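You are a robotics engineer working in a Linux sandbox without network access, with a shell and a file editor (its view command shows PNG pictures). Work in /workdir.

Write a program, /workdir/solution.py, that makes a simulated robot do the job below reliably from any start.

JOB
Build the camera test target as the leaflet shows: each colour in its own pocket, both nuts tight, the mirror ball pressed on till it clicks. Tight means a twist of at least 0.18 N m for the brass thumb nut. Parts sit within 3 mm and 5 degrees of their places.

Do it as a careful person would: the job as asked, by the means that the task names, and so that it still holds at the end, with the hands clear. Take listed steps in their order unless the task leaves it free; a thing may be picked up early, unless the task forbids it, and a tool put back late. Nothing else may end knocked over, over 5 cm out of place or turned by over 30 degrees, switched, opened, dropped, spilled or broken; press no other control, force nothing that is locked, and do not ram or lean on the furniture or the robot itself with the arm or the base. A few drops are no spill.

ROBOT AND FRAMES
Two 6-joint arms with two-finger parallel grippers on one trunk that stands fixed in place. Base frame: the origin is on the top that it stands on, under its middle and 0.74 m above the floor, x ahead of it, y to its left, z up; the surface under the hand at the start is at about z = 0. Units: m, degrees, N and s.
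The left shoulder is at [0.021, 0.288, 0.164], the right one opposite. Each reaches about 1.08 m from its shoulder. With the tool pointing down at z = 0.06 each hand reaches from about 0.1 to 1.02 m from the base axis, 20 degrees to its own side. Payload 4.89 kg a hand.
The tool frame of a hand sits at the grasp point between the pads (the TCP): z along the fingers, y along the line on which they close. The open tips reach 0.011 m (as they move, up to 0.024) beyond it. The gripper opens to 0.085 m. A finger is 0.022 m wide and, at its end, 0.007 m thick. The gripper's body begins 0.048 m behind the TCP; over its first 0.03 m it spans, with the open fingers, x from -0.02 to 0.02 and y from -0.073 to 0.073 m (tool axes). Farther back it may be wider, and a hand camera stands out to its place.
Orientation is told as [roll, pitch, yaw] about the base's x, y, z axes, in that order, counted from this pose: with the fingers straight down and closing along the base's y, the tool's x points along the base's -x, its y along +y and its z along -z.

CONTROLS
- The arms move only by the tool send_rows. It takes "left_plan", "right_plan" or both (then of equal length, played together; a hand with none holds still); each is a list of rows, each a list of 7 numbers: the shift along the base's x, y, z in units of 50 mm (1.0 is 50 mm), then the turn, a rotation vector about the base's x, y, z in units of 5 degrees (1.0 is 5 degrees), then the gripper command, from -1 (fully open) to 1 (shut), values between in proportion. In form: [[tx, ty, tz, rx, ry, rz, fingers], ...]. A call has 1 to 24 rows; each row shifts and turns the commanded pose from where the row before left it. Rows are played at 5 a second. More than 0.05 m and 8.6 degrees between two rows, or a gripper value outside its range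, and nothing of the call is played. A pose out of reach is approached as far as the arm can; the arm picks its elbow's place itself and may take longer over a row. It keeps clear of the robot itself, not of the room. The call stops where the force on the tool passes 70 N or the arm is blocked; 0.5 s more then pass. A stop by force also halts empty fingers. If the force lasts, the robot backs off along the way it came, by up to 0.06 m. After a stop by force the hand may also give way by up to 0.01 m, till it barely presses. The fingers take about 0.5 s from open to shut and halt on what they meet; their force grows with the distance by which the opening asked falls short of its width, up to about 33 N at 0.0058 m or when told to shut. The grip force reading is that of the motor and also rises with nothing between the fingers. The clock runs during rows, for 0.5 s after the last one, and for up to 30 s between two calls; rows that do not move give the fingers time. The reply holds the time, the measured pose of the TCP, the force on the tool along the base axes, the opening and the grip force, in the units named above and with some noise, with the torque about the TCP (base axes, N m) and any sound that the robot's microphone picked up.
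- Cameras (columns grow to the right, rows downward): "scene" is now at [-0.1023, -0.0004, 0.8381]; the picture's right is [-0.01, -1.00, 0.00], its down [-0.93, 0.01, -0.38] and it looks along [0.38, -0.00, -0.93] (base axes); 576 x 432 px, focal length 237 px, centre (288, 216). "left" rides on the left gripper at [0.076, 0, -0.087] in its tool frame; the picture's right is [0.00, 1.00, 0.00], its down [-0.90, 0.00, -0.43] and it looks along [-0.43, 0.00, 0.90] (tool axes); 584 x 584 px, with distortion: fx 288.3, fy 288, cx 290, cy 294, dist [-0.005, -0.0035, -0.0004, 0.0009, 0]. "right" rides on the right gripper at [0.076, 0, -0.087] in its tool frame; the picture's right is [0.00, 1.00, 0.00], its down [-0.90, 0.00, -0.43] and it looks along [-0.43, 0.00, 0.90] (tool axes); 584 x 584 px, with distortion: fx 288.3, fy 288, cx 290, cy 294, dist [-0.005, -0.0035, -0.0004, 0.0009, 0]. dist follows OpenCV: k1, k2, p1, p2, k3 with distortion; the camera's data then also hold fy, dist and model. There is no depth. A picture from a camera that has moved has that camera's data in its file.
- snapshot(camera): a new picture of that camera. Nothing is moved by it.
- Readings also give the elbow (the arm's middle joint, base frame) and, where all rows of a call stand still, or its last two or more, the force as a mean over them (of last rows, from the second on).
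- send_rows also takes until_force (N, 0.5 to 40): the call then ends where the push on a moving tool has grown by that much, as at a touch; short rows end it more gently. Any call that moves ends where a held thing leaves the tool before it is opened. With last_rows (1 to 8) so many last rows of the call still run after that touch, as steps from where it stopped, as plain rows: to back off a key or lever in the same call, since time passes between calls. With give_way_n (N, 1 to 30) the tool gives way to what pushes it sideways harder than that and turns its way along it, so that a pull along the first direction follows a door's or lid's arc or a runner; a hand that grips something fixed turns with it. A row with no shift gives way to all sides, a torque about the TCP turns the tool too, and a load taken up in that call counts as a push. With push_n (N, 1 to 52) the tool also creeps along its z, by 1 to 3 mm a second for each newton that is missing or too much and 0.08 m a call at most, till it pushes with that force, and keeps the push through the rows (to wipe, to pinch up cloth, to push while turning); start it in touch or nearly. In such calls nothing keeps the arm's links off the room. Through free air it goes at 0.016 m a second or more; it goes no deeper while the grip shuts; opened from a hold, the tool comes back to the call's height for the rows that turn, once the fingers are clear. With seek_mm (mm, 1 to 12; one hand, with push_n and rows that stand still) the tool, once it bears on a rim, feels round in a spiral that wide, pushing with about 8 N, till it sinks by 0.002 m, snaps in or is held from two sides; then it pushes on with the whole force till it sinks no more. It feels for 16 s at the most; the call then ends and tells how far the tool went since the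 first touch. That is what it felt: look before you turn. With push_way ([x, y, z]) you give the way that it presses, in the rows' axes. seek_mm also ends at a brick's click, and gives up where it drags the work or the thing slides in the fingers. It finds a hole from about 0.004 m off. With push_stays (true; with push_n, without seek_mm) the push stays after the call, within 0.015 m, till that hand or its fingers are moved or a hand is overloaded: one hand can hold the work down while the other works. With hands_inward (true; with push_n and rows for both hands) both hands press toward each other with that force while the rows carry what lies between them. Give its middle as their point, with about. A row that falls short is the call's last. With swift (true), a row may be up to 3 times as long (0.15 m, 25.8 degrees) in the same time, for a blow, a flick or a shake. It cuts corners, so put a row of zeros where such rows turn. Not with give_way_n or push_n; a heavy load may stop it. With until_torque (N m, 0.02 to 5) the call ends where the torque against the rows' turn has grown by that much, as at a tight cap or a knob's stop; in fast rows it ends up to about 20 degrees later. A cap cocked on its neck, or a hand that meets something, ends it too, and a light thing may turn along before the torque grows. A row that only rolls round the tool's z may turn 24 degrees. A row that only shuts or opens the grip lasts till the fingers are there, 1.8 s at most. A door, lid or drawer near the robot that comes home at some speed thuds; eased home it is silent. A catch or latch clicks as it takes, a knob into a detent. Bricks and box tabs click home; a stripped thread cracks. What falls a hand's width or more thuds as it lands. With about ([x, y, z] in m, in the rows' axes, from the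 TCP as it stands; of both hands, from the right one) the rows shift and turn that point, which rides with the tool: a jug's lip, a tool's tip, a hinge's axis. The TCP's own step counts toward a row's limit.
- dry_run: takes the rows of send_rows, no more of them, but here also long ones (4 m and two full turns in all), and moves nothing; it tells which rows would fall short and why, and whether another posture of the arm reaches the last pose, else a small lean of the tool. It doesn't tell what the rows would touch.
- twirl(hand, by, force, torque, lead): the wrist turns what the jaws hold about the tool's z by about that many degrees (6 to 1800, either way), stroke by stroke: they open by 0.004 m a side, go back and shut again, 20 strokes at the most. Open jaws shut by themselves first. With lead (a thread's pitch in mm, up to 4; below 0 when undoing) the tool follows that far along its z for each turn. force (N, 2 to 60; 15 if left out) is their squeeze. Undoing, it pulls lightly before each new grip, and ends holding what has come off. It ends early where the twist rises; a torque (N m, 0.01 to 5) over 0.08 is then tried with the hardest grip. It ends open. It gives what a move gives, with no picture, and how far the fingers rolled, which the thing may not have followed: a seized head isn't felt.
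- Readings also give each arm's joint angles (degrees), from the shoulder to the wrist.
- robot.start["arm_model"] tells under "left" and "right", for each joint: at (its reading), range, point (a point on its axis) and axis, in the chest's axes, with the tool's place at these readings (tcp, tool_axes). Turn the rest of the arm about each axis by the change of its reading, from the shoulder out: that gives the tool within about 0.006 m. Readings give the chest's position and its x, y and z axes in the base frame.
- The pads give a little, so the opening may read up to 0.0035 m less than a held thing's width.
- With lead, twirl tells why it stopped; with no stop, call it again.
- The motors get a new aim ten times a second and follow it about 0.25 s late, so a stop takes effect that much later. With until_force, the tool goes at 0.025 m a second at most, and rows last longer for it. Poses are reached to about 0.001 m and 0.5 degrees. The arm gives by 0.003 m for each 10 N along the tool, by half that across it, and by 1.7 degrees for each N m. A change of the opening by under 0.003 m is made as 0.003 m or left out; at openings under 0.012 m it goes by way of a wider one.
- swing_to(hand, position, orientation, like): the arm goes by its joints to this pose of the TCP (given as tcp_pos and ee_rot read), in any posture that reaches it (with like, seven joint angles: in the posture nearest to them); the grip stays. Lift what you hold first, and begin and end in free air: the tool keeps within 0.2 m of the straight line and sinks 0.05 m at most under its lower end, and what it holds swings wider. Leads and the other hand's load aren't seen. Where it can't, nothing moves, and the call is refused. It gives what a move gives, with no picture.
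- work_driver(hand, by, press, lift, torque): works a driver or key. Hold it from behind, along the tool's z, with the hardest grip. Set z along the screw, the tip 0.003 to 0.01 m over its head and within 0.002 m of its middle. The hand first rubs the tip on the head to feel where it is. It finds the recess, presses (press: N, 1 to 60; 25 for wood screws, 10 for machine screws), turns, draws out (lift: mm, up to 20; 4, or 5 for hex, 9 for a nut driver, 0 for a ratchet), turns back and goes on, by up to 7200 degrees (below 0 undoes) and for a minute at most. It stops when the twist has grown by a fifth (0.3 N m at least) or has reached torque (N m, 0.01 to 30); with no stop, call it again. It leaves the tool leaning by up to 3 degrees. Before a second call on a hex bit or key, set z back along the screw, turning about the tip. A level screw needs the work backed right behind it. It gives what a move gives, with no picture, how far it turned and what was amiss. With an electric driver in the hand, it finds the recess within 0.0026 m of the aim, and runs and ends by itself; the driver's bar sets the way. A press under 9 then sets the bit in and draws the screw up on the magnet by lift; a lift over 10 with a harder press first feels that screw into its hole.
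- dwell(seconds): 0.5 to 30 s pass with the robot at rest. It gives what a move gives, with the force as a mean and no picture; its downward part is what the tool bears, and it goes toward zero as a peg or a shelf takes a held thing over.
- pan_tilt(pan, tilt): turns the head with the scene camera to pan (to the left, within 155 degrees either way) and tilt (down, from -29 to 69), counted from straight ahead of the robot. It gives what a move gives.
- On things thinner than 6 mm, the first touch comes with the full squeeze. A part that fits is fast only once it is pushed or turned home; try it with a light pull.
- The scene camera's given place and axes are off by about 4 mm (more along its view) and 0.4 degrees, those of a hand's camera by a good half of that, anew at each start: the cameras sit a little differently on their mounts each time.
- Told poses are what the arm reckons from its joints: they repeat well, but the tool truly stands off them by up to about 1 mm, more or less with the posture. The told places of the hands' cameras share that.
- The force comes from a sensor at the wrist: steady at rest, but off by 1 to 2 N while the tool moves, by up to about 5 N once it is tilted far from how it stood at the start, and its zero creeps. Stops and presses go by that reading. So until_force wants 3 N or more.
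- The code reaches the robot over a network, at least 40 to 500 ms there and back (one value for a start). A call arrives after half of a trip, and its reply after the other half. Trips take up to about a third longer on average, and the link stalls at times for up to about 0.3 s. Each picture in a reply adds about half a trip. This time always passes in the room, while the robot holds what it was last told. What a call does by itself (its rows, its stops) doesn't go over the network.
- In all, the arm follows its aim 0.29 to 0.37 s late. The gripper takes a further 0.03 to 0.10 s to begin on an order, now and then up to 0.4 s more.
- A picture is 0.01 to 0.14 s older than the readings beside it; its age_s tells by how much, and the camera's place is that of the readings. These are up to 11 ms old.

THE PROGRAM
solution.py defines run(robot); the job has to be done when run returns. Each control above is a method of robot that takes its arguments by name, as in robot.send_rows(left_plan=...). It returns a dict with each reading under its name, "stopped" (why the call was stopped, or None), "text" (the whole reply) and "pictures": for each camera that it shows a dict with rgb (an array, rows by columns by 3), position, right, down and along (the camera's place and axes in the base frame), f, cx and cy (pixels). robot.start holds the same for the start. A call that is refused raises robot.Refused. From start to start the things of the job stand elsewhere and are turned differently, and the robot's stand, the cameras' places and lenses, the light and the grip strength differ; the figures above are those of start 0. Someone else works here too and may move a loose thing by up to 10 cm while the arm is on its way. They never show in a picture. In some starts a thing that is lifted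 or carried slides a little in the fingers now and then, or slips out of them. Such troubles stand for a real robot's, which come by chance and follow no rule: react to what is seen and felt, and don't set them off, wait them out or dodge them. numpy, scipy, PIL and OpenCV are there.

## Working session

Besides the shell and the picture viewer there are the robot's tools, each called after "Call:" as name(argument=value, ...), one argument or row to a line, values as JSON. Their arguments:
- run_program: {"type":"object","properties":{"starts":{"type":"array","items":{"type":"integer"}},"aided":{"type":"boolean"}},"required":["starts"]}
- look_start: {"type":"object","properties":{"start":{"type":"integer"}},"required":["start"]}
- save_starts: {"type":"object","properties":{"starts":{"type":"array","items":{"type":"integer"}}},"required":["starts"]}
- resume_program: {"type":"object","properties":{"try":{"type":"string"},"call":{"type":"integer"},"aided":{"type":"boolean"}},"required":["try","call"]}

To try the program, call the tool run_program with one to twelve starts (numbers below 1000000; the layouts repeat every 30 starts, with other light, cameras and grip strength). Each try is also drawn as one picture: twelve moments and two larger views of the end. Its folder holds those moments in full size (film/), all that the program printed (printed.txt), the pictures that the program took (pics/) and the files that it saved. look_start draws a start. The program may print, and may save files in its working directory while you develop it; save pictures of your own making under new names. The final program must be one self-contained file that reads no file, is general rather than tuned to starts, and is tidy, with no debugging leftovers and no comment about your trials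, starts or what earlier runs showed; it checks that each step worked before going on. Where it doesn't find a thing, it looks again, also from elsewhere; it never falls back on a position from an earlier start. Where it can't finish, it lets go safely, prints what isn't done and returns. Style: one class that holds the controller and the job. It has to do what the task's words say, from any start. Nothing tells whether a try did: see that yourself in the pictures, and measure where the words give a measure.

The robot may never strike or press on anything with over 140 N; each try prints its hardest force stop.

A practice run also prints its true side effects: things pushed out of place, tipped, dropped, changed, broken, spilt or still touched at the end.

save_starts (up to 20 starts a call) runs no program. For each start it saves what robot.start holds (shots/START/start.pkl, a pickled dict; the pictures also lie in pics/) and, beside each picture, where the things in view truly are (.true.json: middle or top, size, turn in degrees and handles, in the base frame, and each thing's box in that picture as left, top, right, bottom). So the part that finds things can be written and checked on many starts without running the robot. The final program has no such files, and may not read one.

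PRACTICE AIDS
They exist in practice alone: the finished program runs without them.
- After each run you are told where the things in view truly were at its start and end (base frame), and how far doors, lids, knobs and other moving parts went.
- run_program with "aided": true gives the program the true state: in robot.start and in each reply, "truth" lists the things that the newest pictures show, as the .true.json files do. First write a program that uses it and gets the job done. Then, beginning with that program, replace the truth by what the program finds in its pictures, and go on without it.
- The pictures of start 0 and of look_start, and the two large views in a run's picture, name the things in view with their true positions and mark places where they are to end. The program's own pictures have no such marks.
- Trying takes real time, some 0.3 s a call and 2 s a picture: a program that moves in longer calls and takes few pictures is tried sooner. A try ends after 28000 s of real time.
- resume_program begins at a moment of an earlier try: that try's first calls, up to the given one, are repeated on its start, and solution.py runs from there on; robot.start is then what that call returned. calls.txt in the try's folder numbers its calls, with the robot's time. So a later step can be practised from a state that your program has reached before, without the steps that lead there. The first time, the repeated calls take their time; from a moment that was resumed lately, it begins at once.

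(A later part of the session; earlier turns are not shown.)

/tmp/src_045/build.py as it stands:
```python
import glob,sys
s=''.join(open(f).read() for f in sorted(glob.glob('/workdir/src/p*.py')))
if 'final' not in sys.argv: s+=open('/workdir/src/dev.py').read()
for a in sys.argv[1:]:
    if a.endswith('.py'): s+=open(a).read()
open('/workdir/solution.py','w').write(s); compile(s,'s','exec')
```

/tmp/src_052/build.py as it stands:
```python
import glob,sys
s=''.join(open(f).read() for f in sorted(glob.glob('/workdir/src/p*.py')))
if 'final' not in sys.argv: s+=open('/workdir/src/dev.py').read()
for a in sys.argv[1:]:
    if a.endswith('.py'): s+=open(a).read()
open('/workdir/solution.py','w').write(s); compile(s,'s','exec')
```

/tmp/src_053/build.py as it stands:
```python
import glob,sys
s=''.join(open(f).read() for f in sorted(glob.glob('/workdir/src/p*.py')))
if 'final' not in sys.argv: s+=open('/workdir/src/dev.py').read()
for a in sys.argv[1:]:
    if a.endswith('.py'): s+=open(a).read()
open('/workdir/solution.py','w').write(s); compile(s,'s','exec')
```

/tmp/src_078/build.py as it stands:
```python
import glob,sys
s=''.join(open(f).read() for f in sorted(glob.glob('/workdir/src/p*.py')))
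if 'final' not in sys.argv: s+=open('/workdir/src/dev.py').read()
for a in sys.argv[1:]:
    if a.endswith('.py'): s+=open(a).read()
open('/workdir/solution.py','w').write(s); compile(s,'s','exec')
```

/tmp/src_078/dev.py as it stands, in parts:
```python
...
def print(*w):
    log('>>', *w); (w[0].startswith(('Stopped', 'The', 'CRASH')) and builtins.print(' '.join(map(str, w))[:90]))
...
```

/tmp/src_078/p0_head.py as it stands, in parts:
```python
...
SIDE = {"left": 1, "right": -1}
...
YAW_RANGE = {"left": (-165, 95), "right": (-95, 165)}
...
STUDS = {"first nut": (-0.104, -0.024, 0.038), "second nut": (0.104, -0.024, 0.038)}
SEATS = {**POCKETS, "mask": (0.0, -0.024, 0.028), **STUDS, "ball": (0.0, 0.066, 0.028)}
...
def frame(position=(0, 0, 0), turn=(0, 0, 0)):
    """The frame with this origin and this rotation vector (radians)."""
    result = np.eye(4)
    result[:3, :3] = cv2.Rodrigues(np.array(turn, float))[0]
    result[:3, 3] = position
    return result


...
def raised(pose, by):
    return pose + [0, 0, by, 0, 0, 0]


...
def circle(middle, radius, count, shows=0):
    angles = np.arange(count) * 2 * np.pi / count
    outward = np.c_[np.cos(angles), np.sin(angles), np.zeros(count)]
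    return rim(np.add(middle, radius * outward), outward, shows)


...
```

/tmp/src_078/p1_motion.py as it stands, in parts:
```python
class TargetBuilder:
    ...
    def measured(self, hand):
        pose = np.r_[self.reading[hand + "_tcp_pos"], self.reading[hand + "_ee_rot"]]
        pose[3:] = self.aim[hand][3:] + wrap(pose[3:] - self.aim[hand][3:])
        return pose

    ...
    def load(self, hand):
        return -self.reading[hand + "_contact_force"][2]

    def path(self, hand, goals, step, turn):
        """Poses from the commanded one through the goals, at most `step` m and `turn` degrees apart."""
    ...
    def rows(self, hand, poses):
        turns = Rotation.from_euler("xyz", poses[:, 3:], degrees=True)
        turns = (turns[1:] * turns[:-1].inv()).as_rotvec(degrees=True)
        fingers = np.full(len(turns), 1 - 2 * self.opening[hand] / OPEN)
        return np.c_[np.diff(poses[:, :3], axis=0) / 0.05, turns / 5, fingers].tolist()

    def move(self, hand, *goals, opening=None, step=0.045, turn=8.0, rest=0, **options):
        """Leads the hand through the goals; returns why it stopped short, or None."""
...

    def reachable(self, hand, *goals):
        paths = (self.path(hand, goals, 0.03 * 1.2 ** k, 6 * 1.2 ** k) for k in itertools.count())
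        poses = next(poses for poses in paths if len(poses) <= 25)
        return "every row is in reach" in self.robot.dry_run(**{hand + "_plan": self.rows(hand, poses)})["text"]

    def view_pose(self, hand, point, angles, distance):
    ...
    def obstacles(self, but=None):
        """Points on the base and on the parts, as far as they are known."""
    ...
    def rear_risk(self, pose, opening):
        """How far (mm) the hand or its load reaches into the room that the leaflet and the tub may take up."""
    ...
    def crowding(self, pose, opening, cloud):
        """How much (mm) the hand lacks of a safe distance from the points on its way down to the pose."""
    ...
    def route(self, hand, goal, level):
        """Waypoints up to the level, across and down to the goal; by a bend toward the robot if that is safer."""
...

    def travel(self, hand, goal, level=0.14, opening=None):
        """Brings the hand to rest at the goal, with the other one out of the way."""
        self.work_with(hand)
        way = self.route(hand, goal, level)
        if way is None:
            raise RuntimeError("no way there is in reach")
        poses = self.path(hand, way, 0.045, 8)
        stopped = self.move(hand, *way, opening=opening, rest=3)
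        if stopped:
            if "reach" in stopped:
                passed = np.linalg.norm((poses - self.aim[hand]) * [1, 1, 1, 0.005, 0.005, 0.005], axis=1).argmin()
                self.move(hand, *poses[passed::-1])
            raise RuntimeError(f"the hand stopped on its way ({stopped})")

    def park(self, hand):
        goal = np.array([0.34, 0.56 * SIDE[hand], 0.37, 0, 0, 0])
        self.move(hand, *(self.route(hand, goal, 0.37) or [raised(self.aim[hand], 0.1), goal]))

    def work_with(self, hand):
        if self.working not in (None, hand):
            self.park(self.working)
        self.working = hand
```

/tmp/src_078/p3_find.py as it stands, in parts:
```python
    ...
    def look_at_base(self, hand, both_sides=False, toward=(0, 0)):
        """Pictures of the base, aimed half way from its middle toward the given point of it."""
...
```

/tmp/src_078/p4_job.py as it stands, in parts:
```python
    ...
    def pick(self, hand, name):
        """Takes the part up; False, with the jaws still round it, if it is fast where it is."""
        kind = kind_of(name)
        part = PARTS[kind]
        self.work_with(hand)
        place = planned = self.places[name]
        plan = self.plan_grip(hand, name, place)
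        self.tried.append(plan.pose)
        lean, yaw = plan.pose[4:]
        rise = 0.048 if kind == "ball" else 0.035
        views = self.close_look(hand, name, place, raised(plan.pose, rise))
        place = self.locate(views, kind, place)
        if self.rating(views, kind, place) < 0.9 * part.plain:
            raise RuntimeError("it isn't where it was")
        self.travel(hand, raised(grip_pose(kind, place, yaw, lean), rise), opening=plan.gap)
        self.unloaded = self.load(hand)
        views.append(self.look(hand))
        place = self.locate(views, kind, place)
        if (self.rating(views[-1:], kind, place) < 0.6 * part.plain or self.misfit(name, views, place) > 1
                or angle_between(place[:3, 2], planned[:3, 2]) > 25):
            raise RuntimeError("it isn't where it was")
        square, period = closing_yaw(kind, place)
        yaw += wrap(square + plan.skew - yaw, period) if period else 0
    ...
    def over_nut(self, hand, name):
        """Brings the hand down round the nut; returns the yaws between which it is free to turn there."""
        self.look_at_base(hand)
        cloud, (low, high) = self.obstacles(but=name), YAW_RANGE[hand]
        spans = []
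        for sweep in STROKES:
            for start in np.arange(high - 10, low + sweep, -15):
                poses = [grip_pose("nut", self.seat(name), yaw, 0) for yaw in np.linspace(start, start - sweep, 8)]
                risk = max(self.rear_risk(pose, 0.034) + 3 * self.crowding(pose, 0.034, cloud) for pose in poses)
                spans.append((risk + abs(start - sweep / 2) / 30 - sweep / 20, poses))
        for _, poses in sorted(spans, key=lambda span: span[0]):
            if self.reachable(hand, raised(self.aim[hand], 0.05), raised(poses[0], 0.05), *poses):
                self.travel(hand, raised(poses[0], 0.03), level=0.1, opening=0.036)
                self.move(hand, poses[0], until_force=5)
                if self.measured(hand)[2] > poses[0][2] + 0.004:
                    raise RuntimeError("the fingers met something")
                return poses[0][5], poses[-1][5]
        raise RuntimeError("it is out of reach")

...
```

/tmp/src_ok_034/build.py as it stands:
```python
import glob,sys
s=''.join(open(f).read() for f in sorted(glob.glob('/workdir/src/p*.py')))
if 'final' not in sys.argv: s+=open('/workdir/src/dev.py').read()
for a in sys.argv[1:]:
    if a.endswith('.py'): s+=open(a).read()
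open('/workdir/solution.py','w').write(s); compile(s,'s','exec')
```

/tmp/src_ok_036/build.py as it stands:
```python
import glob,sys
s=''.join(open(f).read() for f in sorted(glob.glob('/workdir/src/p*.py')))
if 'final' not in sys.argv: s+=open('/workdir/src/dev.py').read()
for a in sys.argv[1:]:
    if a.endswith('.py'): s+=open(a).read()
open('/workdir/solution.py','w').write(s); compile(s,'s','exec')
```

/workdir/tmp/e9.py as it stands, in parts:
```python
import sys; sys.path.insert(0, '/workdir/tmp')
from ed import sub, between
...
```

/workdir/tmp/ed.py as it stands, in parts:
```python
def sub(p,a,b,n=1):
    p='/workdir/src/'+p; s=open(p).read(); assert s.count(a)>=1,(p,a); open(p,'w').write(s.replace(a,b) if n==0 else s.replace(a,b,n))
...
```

```bash
cd /workdir; sed -n 850,895p runs/078_start213/calls.txt | cut -c1-200; cat runs/078_start213/pics/859_left.json; python3 - <<'E'
import pickle,numpy as np
s=pickle.load(open('shots/3/start.pkl','rb'))
print({k:v for k,v in s.items() if k not in('pictures','truth','text')})
E
```

```text
850 1312.5 s dry_run
851 1312.8 s dry_run
852 1313.0 s dry_run
853 1313.3 s dry_run
854 1313.5 s dry_run
855 1313.8 s dry_run
856 1314.0 s dry_run
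857 1314.3 s dry_run
858 1314.5 s dry_run
859 1314.8 s dry_run
860 1315.1 s dry_run
861 1315.3 s dry_run
862 1315.6 s dry_run
863 1315.8 s dry_run
864 1316.1 s dry_run
865 1316.3 s dry_run
866 1316.6 s dry_run
867 1316.8 s dry_run
868 1317.2 s dry_run
869 1317.4 s dry_run
870 1317.7 s dry_run
871 1318.0 s dry_run
872 1318.2 s dry_run
873 1318.4 s dry_run
874 1318.7 s dry_run
875 1318.9 s dry_run
876 1319.2 s dry_run
877 1319.5 s dry_run
878 1319.7 s dry_run
879 1319.9 s dry_run
880 1320.2 s dry_run
881 1320.5 s dry_run
882 1320.7 s dry_run
883 1321.0 s dry_run
884 1321.2 s dry_run
885 1322.5 s send_rows
886 1323.5 s send_rows
887 1323.8 s dry_run
888 1324.0 s dry_run
889 1324.3 s dry_run
890 1324.5 s dry_run
891 1324.8 s dry_run
892 1325.0 s dry_run
893 1325.2 s dry_run
894 1325.5 s dry_run
895 1325.8 s dry_run
{"position": [0.2769, 0.3141, 0.1882], "right": [-0.9402, 0.3406, -0.0009], "down": [0.3213, 0.8864, -0.3333], "along": [-0.1127, -0.3137, -0.9429], "f": 288.3, "cx": 290.0, "cy": 294.0, "fy": 288.0, "dist": [-0.005, -0.0035, -0.0004, 0.0009, 0], "model": "radial", "age_s": 0.072}{'stopped': None, 'time_s': 0.0, 'left_tcp_pos': [0.5517, 0.0994, 0.316], 'left_ee_rot': [0.0, 0.0, 0.0], 'left_contact_force': [0.0, 0.0, 0.0], 'left_torque': [0.0, 0.0, 0.0], 'left_finger_gap': 0.0851, 'left_gripper_force': 0.0, 'left_joint angles': [20.0, 10.9, 0.0, 82.5, 93.4, 90.0, 20.0], 'left_elbow': [0.1328, 0.3859, 0.5811], 'right_tcp_pos': [0.508, -0.4415, 0.3151], 'right_ee_rot': [0.0, 0.0, 0.0], 'right_contact_force': [0.0, 0.0, 0.0], 'right_torque': [0.0, 0.0, 0.0], 'right_finger_gap': 0.0851, 'right_gripper_force': 0.1, 'right_joint angles': [-20.2, -8.6, 0.0, 102.5, 94.0, 90.0, -20.2], 'right_elbow': [0.003, -0.392, 0.5841], 'chest position': [0.0, -0.0, 0.1641], 'chest axes':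 [[1.0, 0.0004, 0.0], [-0.0004, 1.0, 0.0], [0.0, 0.0, 1.0]], 'arm_model': {'left': {'at': [19.96, 10.91, 0.0, 82.49, 93.4, 90.01, 19.96], 'range': [[-170.0, 170.0], [-95.0, 112.0], [0.0, 0.0], [2.0, 164.0], [-66.0, 273.0], [-170.0, 170.0], [-175.0, 175.0]], 'point': [[0.06, 0.42, 0.0], [0.0129, 0.2903, 0.0], [0.0129, 0.2903, 0.0], [0.1332, 0.386, 0.4174], [0.501, 0.2524, 0.3941], [0.4577, 0.133, 0.3941], [0.5517, 0.0989, 0.2941]], 'axis': [[0.0, 0.0, -1.0], [0.3414, 0.9399, 0.0], [0.0, 0.0, 0.0], [0.3414, 0.9399, 0.0], [-0.3414, -0.9399, 0.0], [0.9399, -0.3414, 0.0], [0.0, -0.0001, 1.0]], 'slides': [False, False, False, False, False, False, False], 'tcp': [0.5517, 0.0989, 0.152], 'tool_axes': [[-1.0, 0.0, 0.0], [0.0, 1.0, 0.0001], [0.0, 0.0001, -1.0]]}, 'right': {'at': [-20.17, -8.55, 0.0, 102.54, 94.0, 90.0, -20.16], 'range': [[-170.0, 170.0], [-95.0, 112.0], [0.0, 0.0], [2.0, 164.0], [-66.0, 273.0], [-170.0, 170.0], [-175.0, 175.0]], 'point': [[0.06, -0.42, 0.0], [0.1076, -0.2905, 0.0], [0.1076, -0.2905, 0.0], [0.0031, -0.3916, 0.4203], [0.3702, -0.5265, 0.393], [0.414, -0.4072, 0.393], [0.5078, -0.4417, 0.293]], 'axis': [[0.0, 0.0, 1.0], [0.3447, 0.9387, 0.0], [0.0, 0.0, 0.0], [0.3447, 0.9387, 0.0], [-0.3447, -0.9387, 0.0], [-0.9387, 0.3447, -0.0002], [0.0002, 0.0, -1.0]], 'slides': [False, False, False, False, False, False, False], 'tcp': [0.5079, -0.4417, 0.151], 'tool_axes': [[-1.0, 0.0001, -0.0002], [0.0001, 1.0, 0.0], [0.0002, 0.0, -1.0]]}}}
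```

```bash
cd /workdir; awk '$1<=884' runs/078_start213/calls.txt | grep -v dry_run | tail -24 | cut -c1-200; awk '$1>=780 && $1<=812' runs/078_start213/calls.txt | tr '\n' ';'; ls runs/078_start213/pics | sort -n | tail -14; cat runs/078_start213/pics/856_left.json; echo; cat runs/078_start213/pics/838_left.json
```

```text
773 1254.6 s send_rows
774 1255.8 s send_rows
775 1257.1 s send_rows
776 1258.3 s send_rows
778 1261.2 s send_rows
779 1261.5 s snapshot
782 1266.9 s send_rows
783 1268.9 s send_rows
784 1273.3 s send_rows
785 1274.6 s send_rows
786 1275.8 s send_rows
787 1277.5 s send_rows
788 1281.9 s send_rows
789 1283.1 s send_rows
790 1284.4 s send_rows
791 1285.6 s send_rows
792 1286.7 s send_rows
796 1291.1 s send_rows
797 1291.3 s snapshot
799 1296.3 s send_rows
800 1296.6 s snapshot
802 1298.2 s send_rows
803 1299.4 s send_rows
804 1300.5 s send_rows
780 1262.0 s dry_run;781 1262.2 s dry_run;782 1266.9 s send_rows;783 1268.9 s send_rows;784 1273.3 s send_rows;785 1274.6 s send_rows;786 1275.8 s send_rows;787 1277.5 s send_rows;788 1281.9 s send_rows;789 1283.1 s send_rows;790 1284.4 s send_rows;791 1285.6 s send_rows;792 1286.7 s send_rows;793 1287.1 s dry_run;794 1287.4 s dry_run;795 1287.8 s dry_run;796 1291.1 s send_rows;797 1291.3 s snapshot;798 1291.9 s dry_run;799 1296.3 s send_rows;800 1296.6 s snapshot;801 1297.1 s dry_run;802 1298.2 s send_rows;803 1299.4 s send_rows;804 1300.5 s send_rows;805 1300.7 s dry_run;806 1301.0 s dry_run;807 1301.2 s dry_run;808 1301.5 s dry_run;809 1301.7 s dry_run;810 1302.1 s dry_run;811 1302.3 s dry_run;812 1302.6 s dry_run;728_left.json
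728_left.png
748_left.json
748_left.png
779_left.json
779_left.png
801_left.json
801_left.png
838_left.json
838_left.png
856_left.json
856_left.png
859_left.json
859_left.png
{"position": [0.3618, 0.1247, 0.1736], "right": [-0.6642, 0.2465, 0.7058], "down": [0.5969, 0.7433, 0.3021], "along": [-0.4502, 0.622, -0.6408], "f": 288.3, "cx": 290.0, "cy": 294.0, "fy": 288.0, "dist": [-0.005, -0.0035, -0.0004, 0.0009, 0], "model": "radial", "age_s": 0.09}
{"position": [0.2656, -0.0184, 0.2362], "right": [0.4976, 0.8673, 0.0027], "down": [0.7833, -0.4508, 0.4279], "along": [0.3724, -0.2108, -0.9038], "f": 288.3, "cx": 290.0, "cy": 294.0, "fy": 288.0, "dist": [-0.005, -0.0035, -0.0004, 0.0009, 0], "model": "radial", "age_s": 0.081}
```

```bash
cd /workdir
cat > solution.py <<'E'
import numpy as np
def run(robot):
    s = robot.start
    print(s['text'][:1500])
    g = 1 - 2 * 0.036 / 0.085
    for name, row in dict(up=[0,0,.5,0,0,0,g], down=[0,0,-.5,0,0,0,g], px=[.5,0,0,0,0,0,g], mx=[-.5,0,0,0,0,0,g], py=[0,.5,0,0,0,0,g], my=[0,-.5,0,0,0,0,g], still=[0,0,0,0,0,0,g]).items():
        print(name, robot.dry_run(left_plan=[row]*4)['text'][:420])
E
```

```text
(no output)
```

Call:
resume_program(
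  try="078_start213",
  call=802,
)

```text
start 213: the program ran to its end; ended at 1300 s after 7 calls; force stops 0; side effects: none; picture: runs/079_start213/film.png
truly, at the start (base frame, m): target base middle [0.284, -0.03, 0.02], turned -165.0 degrees; red block middle [0.268, -0.318, 0.013], turned -85.0 degrees; green block middle [0.354, -0.386, 0.013], turned -85.0 degrees; blue block middle [0.26, -0.242, 0.013], turned -85.0 degrees; white block middle [0.324, -0.323, 0.013], turned -177.0 degrees; grey block middle [0.275, -0.394, 0.013], turned -85.0 degrees; yellow block middle [0.34, -0.235, 0.013], turned -85.0 degrees; window mask middle [0.341, 0.265, 0.025], turned -89.0 degrees; brass thumb nut middle [0.238, 0.338, 0.012], turned -89.0 degrees; brass thumb nut middle [0.239, 0.268, 0.012], turned -89.0 degrees; mirror ball middle [0.236, 0.193, 0.035], turned -89.0 degrees; yellow t-shirt middle [0.568, -0.421, 0.036], its own corners (two of the hem, then the upper outer ends) [[0.489, -0.425, 0.005], [0.561, -0.417, 0.005], [0.617, -0.519, 0.005], [0.513, -0.344, 0.005]], the middle of its top edge [0.652, -0.444, 0.009], 20% lying open; blue washing tub middle [0.565, -0.43, 0.043], turned -90.0 degrees; target leaflet middle [0.591, 0.037, 0.133], turned -89.0 degrees; block tray middle [0.307, -0.314, 0.006], turned -85.0 degrees; folded blue t-shirt middle [0.585, 0.435, 0.031], turned -89.0 degrees
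truly, at the end (base frame, m): target base middle [0.283, -0.029, 0.02], turned -165.0 degrees; red block middle [0.338, -0.018, 0.019], turned -75.0 degrees; green block middle [0.284, -0.032, 0.019], turned -165.0 degrees; blue block middle [0.23, -0.046, 0.019], turned -75.0 degrees; white block middle [0.325, 0.036, 0.019], turned -165.0 degrees; grey block middle [0.27, 0.022, 0.019], turned -75.0 degrees; yellow block middle [0.216, 0.008, 0.019], turned -75.0 degrees; window mask middle [0.277, -0.005, 0.038], turned 15.0 degrees; brass thumb nut middle [0.177, -0.032, 0.04], turned -178.0 degrees; brass thumb nut middle [0.378, 0.021, 0.04], turned 132.0 degrees; mirror ball middle [0.236, 0.193, 0.035], turned -89.0 degrees; mask tray middle [0.303, 0.264, 0.008], turned -89.0 degrees; folded blue t-shirt middle [0.585, 0.435, 0.031], turned -89.0 degrees; folded red t-shirt middle [0.595, 0.439, 0.01], turned -91.0 degrees; target leaflet middle [0.591, 0.037, 0.133], turned -89.0 degrees; yellow t-shirt middle [0.568, -0.421, 0.036], its own corners (two of the hem, then the upper outer ends) [[0.489, -0.425, 0.005], [0.561, -0.417, 0.005], [0.617, -0.519, 0.005], [0.513, -0.344, 0.005]], the middle of its top edge [0.652, -0.444, 0.009], 20% lying open
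time_s: 1298.2
left_tcp_pos: [0.2751, 0.3064, 0.0856]
left_ee_rot: [-0.2, 45.0, 69.9]
left_contact_force: [-0.3, -1.3, 0.6]
left_torque: [0.22, -0.03, -0.01]
left_finger_gap: 0.0605
left_gripper_force: 0.0
left_joint angles: [-38.7, -19.3, 0.0, 147.7, 87.9, 68.4, 23.2]
left_elbow: [-0.0451, 0.3269, 0.5649]
right_tcp_pos: [0.3399, -0.5601, 0.37]
right_ee_rot: [0.1, 0.1, 0.1]
right_contact_force: [-0.1, 0.8, -1.0]
right_torque: [-0.12, -0.02, -0.02]
right_finger_gap: 0.0428
right_gripper_force: 0.0
right_joint angles: [-51.9, -28.3, 0.0, 107.4, 79.0, 90.0, -52.0]
right_elbow: [-0.059, -0.2568, 0.538]
left joints allow a turn about the tool's z of: [30.0, 0.0]
chest position: [0.0, -0.0001, 0.1639]
chest axes: [[1.0, 0.0001, 0.0], [-0.0001, 1.0, 0.0], [0.0, 0.0, 1.0]]
stops so far: 1
stopped in row 2 (left hand): the arm was blocked (arm near the robot's body); the commanded pose is now the measured one
up left hand would fall short: row 1, 2, 3, 4 (row 1: the arm would meet the robot's body; short by 0.017 m and 0.0 degrees; another posture of the arm reaches the last pose)
down every row is in reach
px every row is in reach
mx left hand would fall short: row 1, 2, 3, 4 (row 1: the arm would meet the robot's body; short by 0.022 m and 0.0 degrees; no clear posture reaches the last pose from here)
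py every row is in reach
my every row is in reach
still every row is in reach
```

```bash
cd /workdir; cat > solution.py <<'E'
import numpy as np
from scipy.spatial.transform import Rotation
def run(robot):
    s = robot.start
    g = 1 - 2 * 0.06 / 0.085
    def t(rows):
        x = robot.dry_run(left_plan=[list(map(float, r)) + [g] for r in rows])['text']
        return 'ok' if 'every row' in x else x[27:150]
    for up in (0.005, 0.012, 0.02, 0.035, 0.055, 0.08, 0.12, 0.2, 0.3):
        print('one row up', up, t([[0, 0, up / .05, 0, 0, 0]]))
    for dx, dy in ((0.005, 0), (0.015, 0), (0.03, 0), (0, 0.02), (0, -0.02), (0, -0.05)):
        print('side', dx, dy, t([[dx / .05, dy / .05, 0, 0, 0, 0]] + [[0, 0, 0.2, 0, 0, 0]] * 22))
    ax = Rotation.from_euler('z', 70, degrees=True).apply([0, 1, 0])
    for d in (-5, -10, -20, 10):
        print('lean', d, t([[0, 0, 0, *(ax * d / 5)]] + [[0, 0, 0.2, 0, 0, 0]] * 22))
E
```

```text
(no output)
```

Call:
resume_program(
  try="078_start213",
  call=802,
)

```text
start 213: the program ran to its end; ended at 1303 s after 19 calls; force stops 0; side effects: none; picture: runs/080_start213/film.png
truly, at the start (base frame, m): target base middle [0.284, -0.03, 0.02], turned -165.0 degrees; red block middle [0.268, -0.318, 0.013], turned -85.0 degrees; green block middle [0.354, -0.386, 0.013], turned -85.0 degrees; blue block middle [0.26, -0.242, 0.013], turned -85.0 degrees; white block middle [0.324, -0.323, 0.013], turned -177.0 degrees; grey block middle [0.275, -0.394, 0.013], turned -85.0 degrees; yellow block middle [0.34, -0.235, 0.013], turned -85.0 degrees; window mask middle [0.341, 0.265, 0.025], turned -89.0 degrees; brass thumb nut middle [0.238, 0.338, 0.012], turned -89.0 degrees; brass thumb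 nut middle [0.239, 0.268, 0.012], turned -89.0 degrees; mirror ball middle [0.236, 0.193, 0.035], turned -89.0 degrees; yellow t-shirt middle [0.568, -0.421, 0.036], its own corners (two of the hem, then the upper outer ends) [[0.489, -0.425, 0.005], [0.561, -0.417, 0.005], [0.617, -0.519, 0.005], [0.513, -0.344, 0.005]], the middle of its top edge [0.652, -0.444, 0.009], 20% lying open; blue washing tub middle [0.565, -0.43, 0.043], turned -90.0 degrees; target leaflet middle [0.591, 0.037, 0.133], turned -89.0 degrees; block tray middle [0.307, -0.314, 0.006], turned -85.0 degrees; folded blue t-shirt middle [0.585, 0.435, 0.031], turned -89.0 degrees
truly, at the end (base frame, m): target base middle [0.283, -0.029, 0.02], turned -165.0 degrees; red block middle [0.338, -0.018, 0.019], turned -75.0 degrees; green block middle [0.284, -0.032, 0.019], turned -165.0 degrees; blue block middle [0.23, -0.046, 0.019], turned -75.0 degrees; white block middle [0.325, 0.036, 0.019], turned -165.0 degrees; grey block middle [0.27, 0.022, 0.019], turned -75.0 degrees; yellow block middle [0.216, 0.008, 0.019], turned -75.0 degrees; window mask middle [0.277, -0.005, 0.038], turned 15.0 degrees; brass thumb nut middle [0.177, -0.032, 0.04], turned -178.0 degrees; brass thumb nut middle [0.378, 0.021, 0.04], turned 132.0 degrees; mirror ball middle [0.236, 0.193, 0.035], turned -89.0 degrees; mask tray middle [0.303, 0.264, 0.008], turned -89.0 degrees; folded blue t-shirt middle [0.585, 0.435, 0.031], turned -89.0 degrees; folded red t-shirt middle [0.595, 0.439, 0.01], turned -91.0 degrees; target leaflet middle [0.591, 0.037, 0.133], turned -89.0 degrees; yellow t-shirt middle [0.568, -0.421, 0.036], its own corners (two of the hem, then the upper outer ends) [[0.489, -0.425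, 0.005], [0.561, -0.417, 0.005], [0.617, -0.519, 0.005], [0.513, -0.344, 0.005]], the middle of its top edge [0.652, -0.444, 0.009], 20% lying open
one row up 0.005 ok
one row up 0.012  row 1 (row 1: the arm would meet the robot's body; short by 0.004 m and 0.0 degrees; no clear posture reaches the last pos
one row up 0.02  row 1 (row 1: the arm would meet the robot's body; short by 0.012 m and 0.0 degrees; no clear posture reaches the last pos
one row up 0.035  row 1 (row 1: the arm would meet the robot's body; short by 0.028 m and 0.0 degrees; no clear posture reaches the last pos
one row up 0.055  row 1 (row 1: the arm would meet the robot's body; short by 0.047 m and 0.0 degrees; no clear posture reaches the last pos
one row up 0.08  row 1 (row 1: the arm would meet the robot's body; short by 0.072 m and 0.0 degrees; no clear posture reaches the last pos
one row up 0.12  row 1 (row 1: the arm would meet the robot's body; short by 0.112 m and 0.0 degrees; another posture of the arm reaches th
one row up 0.2  row 1 (row 1: the arm would meet the robot's body; short by 0.192 m and 0.0 degrees; another posture of the arm reaches th
one row up 0.3  row 1 (row 1: the arm would meet the robot's body; short by 0.292 m and 0.0 degrees; another posture of the arm reaches th
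side 0.005 0  row 5, 6, 7, 8, 9, 10, 11, 12, 13, 14, 15, 16, 17, 18, 19, 20, 21, 22, 23 (row 5: the arm would meet the robot's body; sho
side 0.015 0 ok
side 0.03 0 ok
side 0 0.02  row 3, 4, 5, 6, 7, 8, 9, 10, 11, 12, 13, 14, 15, 16, 17, 18, 19, 20, 21, 22, 23 (row 3: the arm would meet the robot's bod
side 0 -0.02  row 4, 5, 6, 7, 8, 9, 10, 11, 12, 13, 14, 15, 16, 17, 18, 19, 20, 21, 22, 23 (row 4: the arm would meet the robot's body; 
side 0 -0.05 ok
lean -5  row 3, 4, 5, 6, 7, 8, 9, 10, 11, 12, 13, 14, 15, 16, 17, 18, 19, 20, 21, 22, 23 (row 3: the arm would meet the robot's bod
lean -10  row 4, 5, 6, 7, 8, 9, 10, 11, 12, 13, 14, 15, 16, 17, 18, 19, 20, 21, 22, 23 (row 4: the arm would meet the robot's body; 
lean -20 ok
lean 10  row 2, 3, 4, 5, 6, 7, 8, 9, 10, 11, 12, 13, 14, 15, 16, 17, 18, 19, 20, 21, 22, 23 (row 2: the arm would meet the robot's
```

```bash
cd /workdir; cat > solution.py <<'E'
import numpy as np
from scipy.spatial.transform import Rotation
def run(robot):
    s = robot.dwell(seconds=0.5)
    print([s[k] for k in ('left_tcp_pos', 'left_ee_rot', 'left_joint angles', 'left_finger_gap')])
    for gap in (0.036, 0.06):
        g = 1 - 2 * gap / 0.085
        def t(rows):
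            x = robot.dry_run(left_plan=[list(map(float, r)) + [g] for r in rows])['text']
            return 'ok' if 'every row' in x else x[27:130]
        for up in (0.012, 0.025, 0.035, 0.067, 0.12):
            print(gap, 'one row up', up, t([[0, 0, up / .05, 0, 0, 0]]))
        print(gap, 'fine', t([[0, 0, 0.1, 0, 0, 0]] * 14))
        print(gap, 'up and off', t([[0, 0, 0.067 / .05 / 3, 0, 0, 0]] * 3 + [[0.4, -0.4, 0, 0, 0, 0]] * 5))
    g = 1 - 2 * 0.036 / 0.085
    r = robot.send_rows(left_plan=[[0, 0, 0.067 / .05 / 2, 0, 0, 0, g]] * 2)
    print([r[k] for k in ('left_tcp_pos', 'left_ee_rot', 'left_joint angles', 'left_finger_gap', 'stopped')])
E
```

```text
(no output)
```

Call:
resume_program(
  try="078_start213",
  call=800,
)

```text
start 213: the program ran to its end; ended at 1303 s after 16 calls; force stops 0; side effects: none; picture: runs/081_start213/film.png
truly, at the start (base frame, m): target base middle [0.284, -0.03, 0.02], turned -165.0 degrees; red block middle [0.268, -0.318, 0.013], turned -85.0 degrees; green block middle [0.354, -0.386, 0.013], turned -85.0 degrees; blue block middle [0.26, -0.242, 0.013], turned -85.0 degrees; white block middle [0.324, -0.323, 0.013], turned -177.0 degrees; grey block middle [0.275, -0.394, 0.013], turned -85.0 degrees; yellow block middle [0.34, -0.235, 0.013], turned -85.0 degrees; window mask middle [0.341, 0.265, 0.025], turned -89.0 degrees; brass thumb nut middle [0.238, 0.338, 0.012], turned -89.0 degrees; brass thumb nut middle [0.239, 0.268, 0.012], turned -89.0 degrees; mirror ball middle [0.236, 0.193, 0.035], turned -89.0 degrees; yellow t-shirt middle [0.568, -0.421, 0.036], its own corners (two of the hem, then the upper outer ends) [[0.489, -0.425, 0.005], [0.561, -0.417, 0.005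], [0.617, -0.519, 0.005], [0.513, -0.344, 0.005]], the middle of its top edge [0.652, -0.444, 0.009], 20% lying open; blue washing tub middle [0.565, -0.43, 0.043], turned -90.0 degrees; target leaflet middle [0.591, 0.037, 0.133], turned -89.0 degrees; block tray middle [0.307, -0.314, 0.006], turned -85.0 degrees; folded blue t-shirt middle [0.585, 0.435, 0.031], turned -89.0 degrees
truly, at the end (base frame, m): target base middle [0.283, -0.029, 0.02], turned -165.0 degrees; red block middle [0.338, -0.018, 0.019], turned -75.0 degrees; green block middle [0.284, -0.032, 0.019], turned -165.0 degrees; blue block middle [0.23, -0.046, 0.019], turned -75.0 degrees; white block middle [0.325, 0.036, 0.019], turned -165.0 degrees; grey block middle [0.27, 0.022, 0.019], turned -75.0 degrees; yellow block middle [0.216, 0.008, 0.019], turned -75.0 degrees; window mask middle [0.277, -0.005, 0.038], turned 15.0 degrees; brass thumb nut middle [0.177, -0.032, 0.04], turned -178.0 degrees; brass thumb nut middle [0.378, 0.021, 0.04], turned 132.0 degrees; mirror ball middle [0.236, 0.193, 0.035], turned -89.0 degrees; mask tray middle [0.303, 0.264, 0.008], turned -89.0 degrees; folded blue t-shirt middle [0.585, 0.435, 0.031], turned -89.0 degrees; folded red t-shirt middle [0.595, 0.439, 0.01], turned -91.0 degrees; target leaflet middle [0.591, 0.037, 0.133], turned -89.0 degrees; yellow t-shirt middle [0.568, -0.421, 0.036], its own corners (two of the hem, then the upper outer ends) [[0.489, -0.425, 0.005], [0.561, -0.417, 0.005], [0.617, -0.519, 0.005], [0.513, -0.344, 0.005]], the middle of its top edge [0.652, -0.444, 0.009], 20% lying open
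[[0.2744, 0.3065, 0.0726], [-0.1, 44.9, 69.9], [-38.8, -17.5, 0.0, 149.1, 91.2, 68.5, 23.2], 0.0364]
0.036 one row up 0.012 ok
0.036 one row up 0.025 ok
0.036 one row up 0.035 ok
0.036 one row up 0.067 ok
0.036 one row up 0.12 ok
0.036 fine ok
0.036 up and off ok
0.06 one row up 0.012 ok
0.06 one row up 0.025 ok
0.06 one row up 0.035 ok
0.06 one row up 0.067 ok
0.06 one row up 0.12 ok
0.06 fine ok
0.06 up and off ok
[[0.2742, 0.3069, 0.1397], [-0.2, 44.6, 69.9], [-38.9, -26.5, 0.0, 141.9, 75.2, 68.6, 23.2], 0.0364, None]
```

```bash
cd /workdir; cat > solution.py <<'E'
def run(robot):
    for gap in (0.036, 0.06, 0.036, 0.06):
        g = 1 - 2 * gap / 0.085
        s = robot.send_rows(left_plan=[[0, 0, 0, 0, 0, 0, g]] * 3)
        x = robot.dry_run(left_plan=[[0, 0, 0.5, 0, 0, 0, g]] * 4)['text']
        print(s['left_tcp_pos'], s['left_finger_gap'], s['left_contact_force'], s['stopped'], x[:130])
E
```

```text
(no output)
```

Call:
resume_program(
  try="078_start213",
  call=800,
)

```text
start 213: the program ran to its end; ended at 1304 s after 8 calls; force stops 0; side effects: none; picture: runs/082_start213/film.png
truly, at the start (base frame, m): target base middle [0.284, -0.03, 0.02], turned -165.0 degrees; red block middle [0.268, -0.318, 0.013], turned -85.0 degrees; green block middle [0.354, -0.386, 0.013], turned -85.0 degrees; blue block middle [0.26, -0.242, 0.013], turned -85.0 degrees; white block middle [0.324, -0.323, 0.013], turned -177.0 degrees; grey block middle [0.275, -0.394, 0.013], turned -85.0 degrees; yellow block middle [0.34, -0.235, 0.013], turned -85.0 degrees; window mask middle [0.341, 0.265, 0.025], turned -89.0 degrees; brass thumb nut middle [0.238, 0.338, 0.012], turned -89.0 degrees; brass thumb nut middle [0.239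, 0.268, 0.012], turned -89.0 degrees; mirror ball middle [0.236, 0.193, 0.035], turned -89.0 degrees; yellow t-shirt middle [0.568, -0.421, 0.036], its own corners (two of the hem, then the upper outer ends) [[0.489, -0.425, 0.005], [0.561, -0.417, 0.005], [0.617, -0.519, 0.005], [0.513, -0.344, 0.005]], the middle of its top edge [0.652, -0.444, 0.009], 20% lying open; blue washing tub middle [0.565, -0.43, 0.043], turned -90.0 degrees; target leaflet middle [0.591, 0.037, 0.133], turned -89.0 degrees; block tray middle [0.307, -0.314, 0.006], turned -85.0 degrees; folded blue t-shirt middle [0.585, 0.435, 0.031], turned -89.0 degrees
truly, at the end (base frame, m): target base middle [0.283, -0.029, 0.02], turned -165.0 degrees; red block middle [0.338, -0.018, 0.019], turned -75.0 degrees; green block middle [0.284, -0.032, 0.019], turned -165.0 degrees; blue block middle [0.23, -0.046, 0.019], turned -75.0 degrees; white block middle [0.325, 0.036, 0.019], turned -165.0 degrees; grey block middle [0.27, 0.022, 0.019], turned -75.0 degrees; yellow block middle [0.216, 0.008, 0.019], turned -75.0 degrees; window mask middle [0.277, -0.005, 0.038], turned 15.0 degrees; brass thumb nut middle [0.177, -0.032, 0.04], turned -178.0 degrees; brass thumb nut middle [0.378, 0.021, 0.04], turned 132.0 degrees; mirror ball middle [0.236, 0.193, 0.035], turned -89.0 degrees; mask tray middle [0.303, 0.264, 0.008], turned -89.0 degrees; folded blue t-shirt middle [0.585, 0.435, 0.031], turned -89.0 degrees; folded red t-shirt middle [0.595, 0.439, 0.01], turned -91.0 degrees; target leaflet middle [0.591, 0.037, 0.133], turned -89.0 degrees; yellow t-shirt middle [0.568, -0.421, 0.036], its own corners (two of the hem, then the upper outer ends) [[0.489, -0.425, 0.005], [0.561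, -0.417, 0.005], [0.617, -0.519, 0.005], [0.513, -0.344, 0.005]], the middle of its top edge [0.652, -0.444, 0.009], 20% lying open
[0.2741, 0.3063, 0.0727] 0.0364 [-1.0, -1.2, 0.7] None every row is in reach
[0.2741, 0.3063, 0.0727] 0.0605 [-0.9, -1.1, 0.7] None left hand would fall short: row 1, 2, 3, 4 (row 1: the arm would meet the robot's body; short by 0.003 m and 0.0 degrees; no clear
[0.2741, 0.3063, 0.0726] 0.0364 [-1.1, -1.2, 0.7] None every row is in reach
[0.2741, 0.3063, 0.0726] 0.0605 [-1.0, -1.3, 0.7] None left hand would fall short: row 1, 2, 3, 4 (row 1: the arm would meet the robot's body; short by 0.003 m and 0.0 degrees; no clear
```

```bash
cd /workdir
cat tmp/ed.py; cat > tmp/e_aside.py <<'E'
import sys; sys.path.insert(0, '/workdir/tmp')
from ed import *
M, J = '/workdir/src/p1_motion.py', '/workdir/src/p4_job.py'
sub(M, '''    def reachable(self, hand, *goals):
        paths = (self.path(hand, goals, 0.03 * 1.2 ** k, 6 * 1.2 ** k) for k in itertools.count())
        poses = next(poses for poses in paths if len(poses) <= 25)
        return "every row is in reach" in self.robot.dry_run(**{hand + "_plan": self.rows(hand, poses)})["text"]
''', '''    def dry_run(self, hand, *goals):
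        """What the robot says of the way through the goals, with the fingers as they now stand."""
        paths = (self.path(hand, goals, 0.03 * 1.2 ** k, 6 * 1.2 ** k) for k in itertools.count())
        poses = next(poses for poses in paths if len(poses) <= 25)
        return self.robot.dry_run(**{hand + "_plan": self.rows(hand, poses)})["text"]

    def reachable(self, hand, *goals):
        return "every row is in reach" in self.dry_run(hand, *goals)
''')
sub(M, '''    def travel(self, hand, goal, level=0.14, opening=None):
        """Brings the hand to rest at the goal, with the other one out of the way."""
        self.work_with(hand)
        way = self.route(hand, goal, level)
        if way is None:
            raise RuntimeError("no way there is in reach")
        poses = self.path(hand, way, 0.045, 8)
        stopped = self.move(hand, *way, opening=opening, rest=3)
''', '''    def step_aside(self, hand):
        """Shifts the hand sideways if the robot's own body bars its way up; whether it did."""
        start, opening, cloud = self.aim[hand], self.opening[hand], self.obstacles()
        if "body" not in self.dry_run(hand, raised(start, 0.15)):
            return False
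        poses = [start + [*shift[:3], 0, 0, 0] for size in (0.02, 0.04, 0.08) for shift in circle((0, 0, 0), size, 8)]
        for pose in sorted(poses, key=lambda pose: self.crowding(pose, opening, cloud) + self.rear_risk(pose, opening)):
            if self.reachable(hand, pose, raised(pose, 0.15)):
                self.move(hand, pose, until_force=5)
                return True
        return False

    def travel(self, hand, goal, level=0.14):
        """Brings the hand to rest at the goal, with the other one out of the way."""
        self.work_with(hand)
        way = self.route(hand, goal, level)
        if way is None and self.step_aside(hand):
            way = self.route(hand, goal, level)
        if way is None:
            raise RuntimeError("no way there is in reach")
        poses = self.path(hand, way, 0.045, 8)
        stopped = self.move(hand, *way, rest=3)
''')
sub(M, '''        goal = np.array([0.34, 0.56 * SIDE[hand], 0.37, 0, 0, 0])
''', '''        goal = np.array([0.34, 0.56 * SIDE[hand], 0.37, 0, 0, 0])
        self.step_aside(hand)
''')
sub(J, '''        rise = 0.048 if kind == "ball" else 0.035
''', '''        rise = 0.048 if kind == "ball" else 0.035
        self.move(hand, opening=plan.gap)
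''')
sub(J, '''rise), opening=plan.gap)''', '''rise))''')
sub(J, '''        self.look_at_base(hand)
        cloud, (low, high) = self.obstacles(but=name), YAW_RANGE[hand]
''', '''        self.look_at_base(hand)
        self.move(hand, opening=0.036)
        cloud, (low, high) = self.obstacles(but=name), YAW_RANGE[hand]
''')
sub(J, '''level=0.1, opening=0.036)''', '''level=0.1)''')
E
python3 tmp/e_aside.py; diff -r /tmp/src_078 src | grep -c '^[<>]'; grep -n "opening=" src/p*.py
cat > tmp/x_aside.py <<'E'

def run(robot):
    import pickle
    j = TargetBuilder.__new__(TargetBuilder); j.robot = robot; j.reading = robot.start
    j.aim = {h: np.r_[robot.start[h + "_tcp_pos"], robot.start[h + "_ee_rot"]] for h in SIDE}
    j.opening = {'left': 0.06, 'right': 0.043}; j.held = None; j.clicked = False; j.working = 'left'; j.rear = 0.45
    j.base = frame((0.283, -0.029, 0), (0, 0, np.radians(-165))); j.seated = set(SEATS) - {'ball'}; j.turns = {n: 6.4 for n in STUDS}
    j.places = {'ball': frame((0.236, 0.193, 0.004))}
    a = j.aim['left'].copy()
    print(j.step_aside('left'), (j.aim['left'] - a).round(3), j.reading['stopped'], j.step_aside('left'))
    j.move('left', a); print(j.reading['stopped'], j.dry_run('left', raised(a, 0.15))[:80])
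    j.travel('left', np.array([0.3, 0.1, 0.2, 0, 0, 0.])); print(j.measured('left').round(3))
    j.park('left'); print(j.measured('left').round(3))
E
python3 src/build.py final; cat tmp/x_aside.py >> solution.py; awk 'length>120' src/p*.py
```

```text
def sub(p,a,b,n=1):
    p='/workdir/src/'+p; s=open(p).read(); assert s.count(a)>=1,(p,a); open(p,'w').write(s.replace(a,b) if n==0 else s.replace(a,b,n))
def between(p,a,b,new):
    p='/workdir/src/'+p; s=open(p).read(); i=s.index(a); k=s.index(b,i); open(p,'w').write(s[:i]+new+s[k:])
0
src/p1_motion.py:55:    def move(self, hand, *goals, opening=None, step=0.045, turn=8.0, rest=0, **options):
src/p1_motion.py:145:    def travel(self, hand, goal, level=0.14, opening=None):
src/p1_motion.py:152:        stopped = self.move(hand, *way, opening=opening, rest=3)
src/p4_job.py:90:        self.travel(hand, raised(grip_pose(kind, place, yaw, lean), rise), opening=plan.gap)
src/p4_job.py:108:        self.move(hand, opening=0)
src/p4_job.py:252:        self.move(hand, opening=PARTS[self.held.kind].release)
src/p4_job.py:294:        self.move(hand, opening=max(self.opening[hand], min(self.gap(hand) + 0.012, OPEN), 0.04))
src/p4_job.py:381:                self.travel(hand, raised(poses[0], 0.03), level=0.1, opening=0.036)
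src/p4_job.py:391:            self.move(hand, opening=0.034)
src/p4_job.py:394:        self.move(hand, opening=0)
src/p4_job.py:455:            self.move(hand, opening=0.036)Traceback (most recent call last):
  File "/workdir/tmp/e_aside.py", line 4, in <module>
    sub(M, '''    def reachable(self, hand, *goals):
    ~~~^^^^^^^^^^^^^^^^^^^^^^^^^^^^^^^^^^^^^^^^^^^^^
            paths = (self.path(hand, goals, 0.03 * 1.2 ** k, 6 * 1.2 ** k) for k in itertools.count())
            ^^^^^^^^^^^^^^^^^^^^^^^^^^^^^^^^^^^^^^^^^^^^^^^^^^^^^^^^^^^^^^^^^^^^^^^^^^^^^^^^^^^^^^^^^^
    ...<9 lines>...
            return "every row is in reach" in self.dry_run(hand, *goals)
            ^^^^^^^^^^^^^^^^^^^^^^^^^^^^^^^^^^^^^^^^^^^^^^^^^^^^^^^^^^^^
    ''')
    ^^^^
  File "/workdir/tmp/ed.py", line 2, in sub
    p='/workdir/src/'+p; s=open(p).read(); assert s.count(a)>=1,(p,a); open(p,'w').write(s.replace(a,b) if n==0 else s.replace(a,b,n))
                           ~~~~^^^
FileNotFoundError: [Errno 2] No such file or directory: '/workdir/src//workdir/src/p1_motion.py'
```

Call:
resume_program(
  try="078_start213",
  call=802,
)

```text
start 213: the program crashed; ended at 1298 s after 0 calls; force stops 0; side effects: none; picture: runs/083_start213/film.png
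truly, at the start (base frame, m): target base middle [0.284, -0.03, 0.02], turned -165.0 degrees; red block middle [0.268, -0.318, 0.013], turned -85.0 degrees; green block middle [0.354, -0.386, 0.013], turned -85.0 degrees; blue block middle [0.26, -0.242, 0.013], turned -85.0 degrees; white block middle [0.324, -0.323, 0.013], turned -177.0 degrees; grey block middle [0.275, -0.394, 0.013], turned -85.0 degrees; yellow block middle [0.34, -0.235, 0.013], turned -85.0 degrees; window mask middle [0.341, 0.265, 0.025], turned -89.0 degrees; brass thumb nut middle [0.238, 0.338, 0.012], turned -89.0 degrees; brass thumb nut middle [0.239, 0.268, 0.012], turned -89.0 degrees; mirror ball middle [0.236, 0.193, 0.035], turned -89.0 degrees; yellow t-shirt middle [0.568, -0.421, 0.036], its own corners (two of the hem, then the upper outer ends) [[0.489, -0.425, 0.005], [0.561, -0.417, 0.005], [0.617, -0.519, 0.005], [0.513, -0.344, 0.005]], the middle of its top edge [0.652, -0.444, 0.009], 20% lying open; blue washing tub middle [0.565, -0.43, 0.043], turned -90.0 degrees; target leaflet middle [0.591, 0.037, 0.133], turned -89.0 degrees; block tray middle [0.307, -0.314, 0.006], turned -85.0 degrees; folded blue t-shirt middle [0.585, 0.435, 0.031], turned -89.0 degrees
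truly, at the end (base frame, m): target base middle [0.283, -0.029, 0.02], turned -165.0 degrees; red block middle [0.338, -0.018, 0.019], turned -75.0 degrees; green block middle [0.284, -0.032, 0.019], turned -165.0 degrees; blue block middle [0.23, -0.046, 0.019], turned -75.0 degrees; white block middle [0.325, 0.036, 0.019], turned -165.0 degrees; grey block middle [0.27, 0.022, 0.019], turned -75.0 degrees; yellow block middle [0.216, 0.008, 0.019], turned -75.0 degrees; window mask middle [0.277, -0.005, 0.038], turned 15.0 degrees; brass thumb nut middle [0.177, -0.032, 0.04], turned -178.0 degrees; brass thumb nut middle [0.378, 0.021, 0.04], turned 132.0 degrees; mirror ball middle [0.236, 0.193, 0.035], turned -89.0 degrees; mask tray middle [0.303, 0.264, 0.008], turned -89.0 degrees; folded blue t-shirt middle [0.585, 0.435, 0.031], turned -89.0 degrees; folded red t-shirt middle [0.595, 0.439, 0.01], turned -91.0 degrees; target leaflet middle [0.591, 0.037, 0.133], turned -89.0 degrees; yellow t-shirt middle [0.568, -0.421, 0.036], its own corners (two of the hem, then the upper outer ends) [[0.489, -0.425, 0.005], [0.561, -0.417, 0.005], [0.617, -0.519, 0.005], [0.513, -0.344, 0.005]], the middle of its top edge [0.652, -0.444, 0.009], 20% lying open
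Traceback (most recent call last):
  File "solution.py", line 1579, in run
    print(j.step_aside('left'), (j.aim['left'] - a).round(3), j.reading['stopped'], j.step_aside('left'))
          ^^^^^^^^^^^^
AttributeError: 'TargetBuilder' object has no attribute 'step_aside'
```

```bash
cd /workdir; sed -i "s#M, J = .*#M, J = 'p1_motion.py', 'p4_job.py'#" tmp/e_aside.py; python3 tmp/e_aside.py && python3 src/build.py final && cat tmp/x_aside.py >> solution.py; diff -r /tmp/src_078 src; awk 'length>120' src/p*.py
```

```text
diff -r /tmp/src_078/p1_motion.py src/p1_motion.py
74c74,75
<     def reachable(self, hand, *goals):
---
>     def dry_run(self, hand, *goals):
>         """What the robot says of the way through the goals, with the fingers as they now stand."""
77c78,81
<         return "every row is in reach" in self.robot.dry_run(**{hand + "_plan": self.rows(hand, poses)})["text"]
---
>         return self.robot.dry_run(**{hand + "_plan": self.rows(hand, poses)})["text"]
> 
>     def reachable(self, hand, *goals):
>         return "every row is in reach" in self.dry_run(hand, *goals)
145c149,161
<     def travel(self, hand, goal, level=0.14, opening=None):
---
>     def step_aside(self, hand):
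>         """Shifts the hand sideways if the robot's own body bars its way up; whether it did."""
>         start, opening, cloud = self.aim[hand], self.opening[hand], self.obstacles()
>         if "body" not in self.dry_run(hand, raised(start, 0.15)):
>             return False
>         poses = [start + [*shift[:3], 0, 0, 0] for size in (0.02, 0.04, 0.08) for shift in circle((0, 0, 0), size, 8)]
>         for pose in sorted(poses, key=lambda pose: self.crowding(pose, opening, cloud) + self.rear_risk(pose, opening)):
>             if self.reachable(hand, pose, raised(pose, 0.15)):
>                 self.move(hand, pose, until_force=5)
>                 return True
>         return False
> 
>     def travel(self, hand, goal, level=0.14):
148a165,166
>         if way is None and self.step_aside(hand):
>             way = self.route(hand, goal, level)
152c170
<         stopped = self.move(hand, *way, opening=opening, rest=3)
---
>         stopped = self.move(hand, *way, rest=3)
160a179
>         self.step_aside(hand)
diff -r /tmp/src_078/p4_job.py src/p4_job.py
85a86
>         self.move(hand, opening=plan.gap)
90c91
<         self.travel(hand, raised(grip_pose(kind, place, yaw, lean), rise), opening=plan.gap)
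---
>         self.travel(hand, raised(grip_pose(kind, place, yaw, lean), rise))
371a373
>         self.move(hand, opening=0.036)
381c383
<                 self.travel(hand, raised(poses[0], 0.03), level=0.1, opening=0.036)
---
>                 self.travel(hand, raised(poses[0], 0.03), level=0.1)
```

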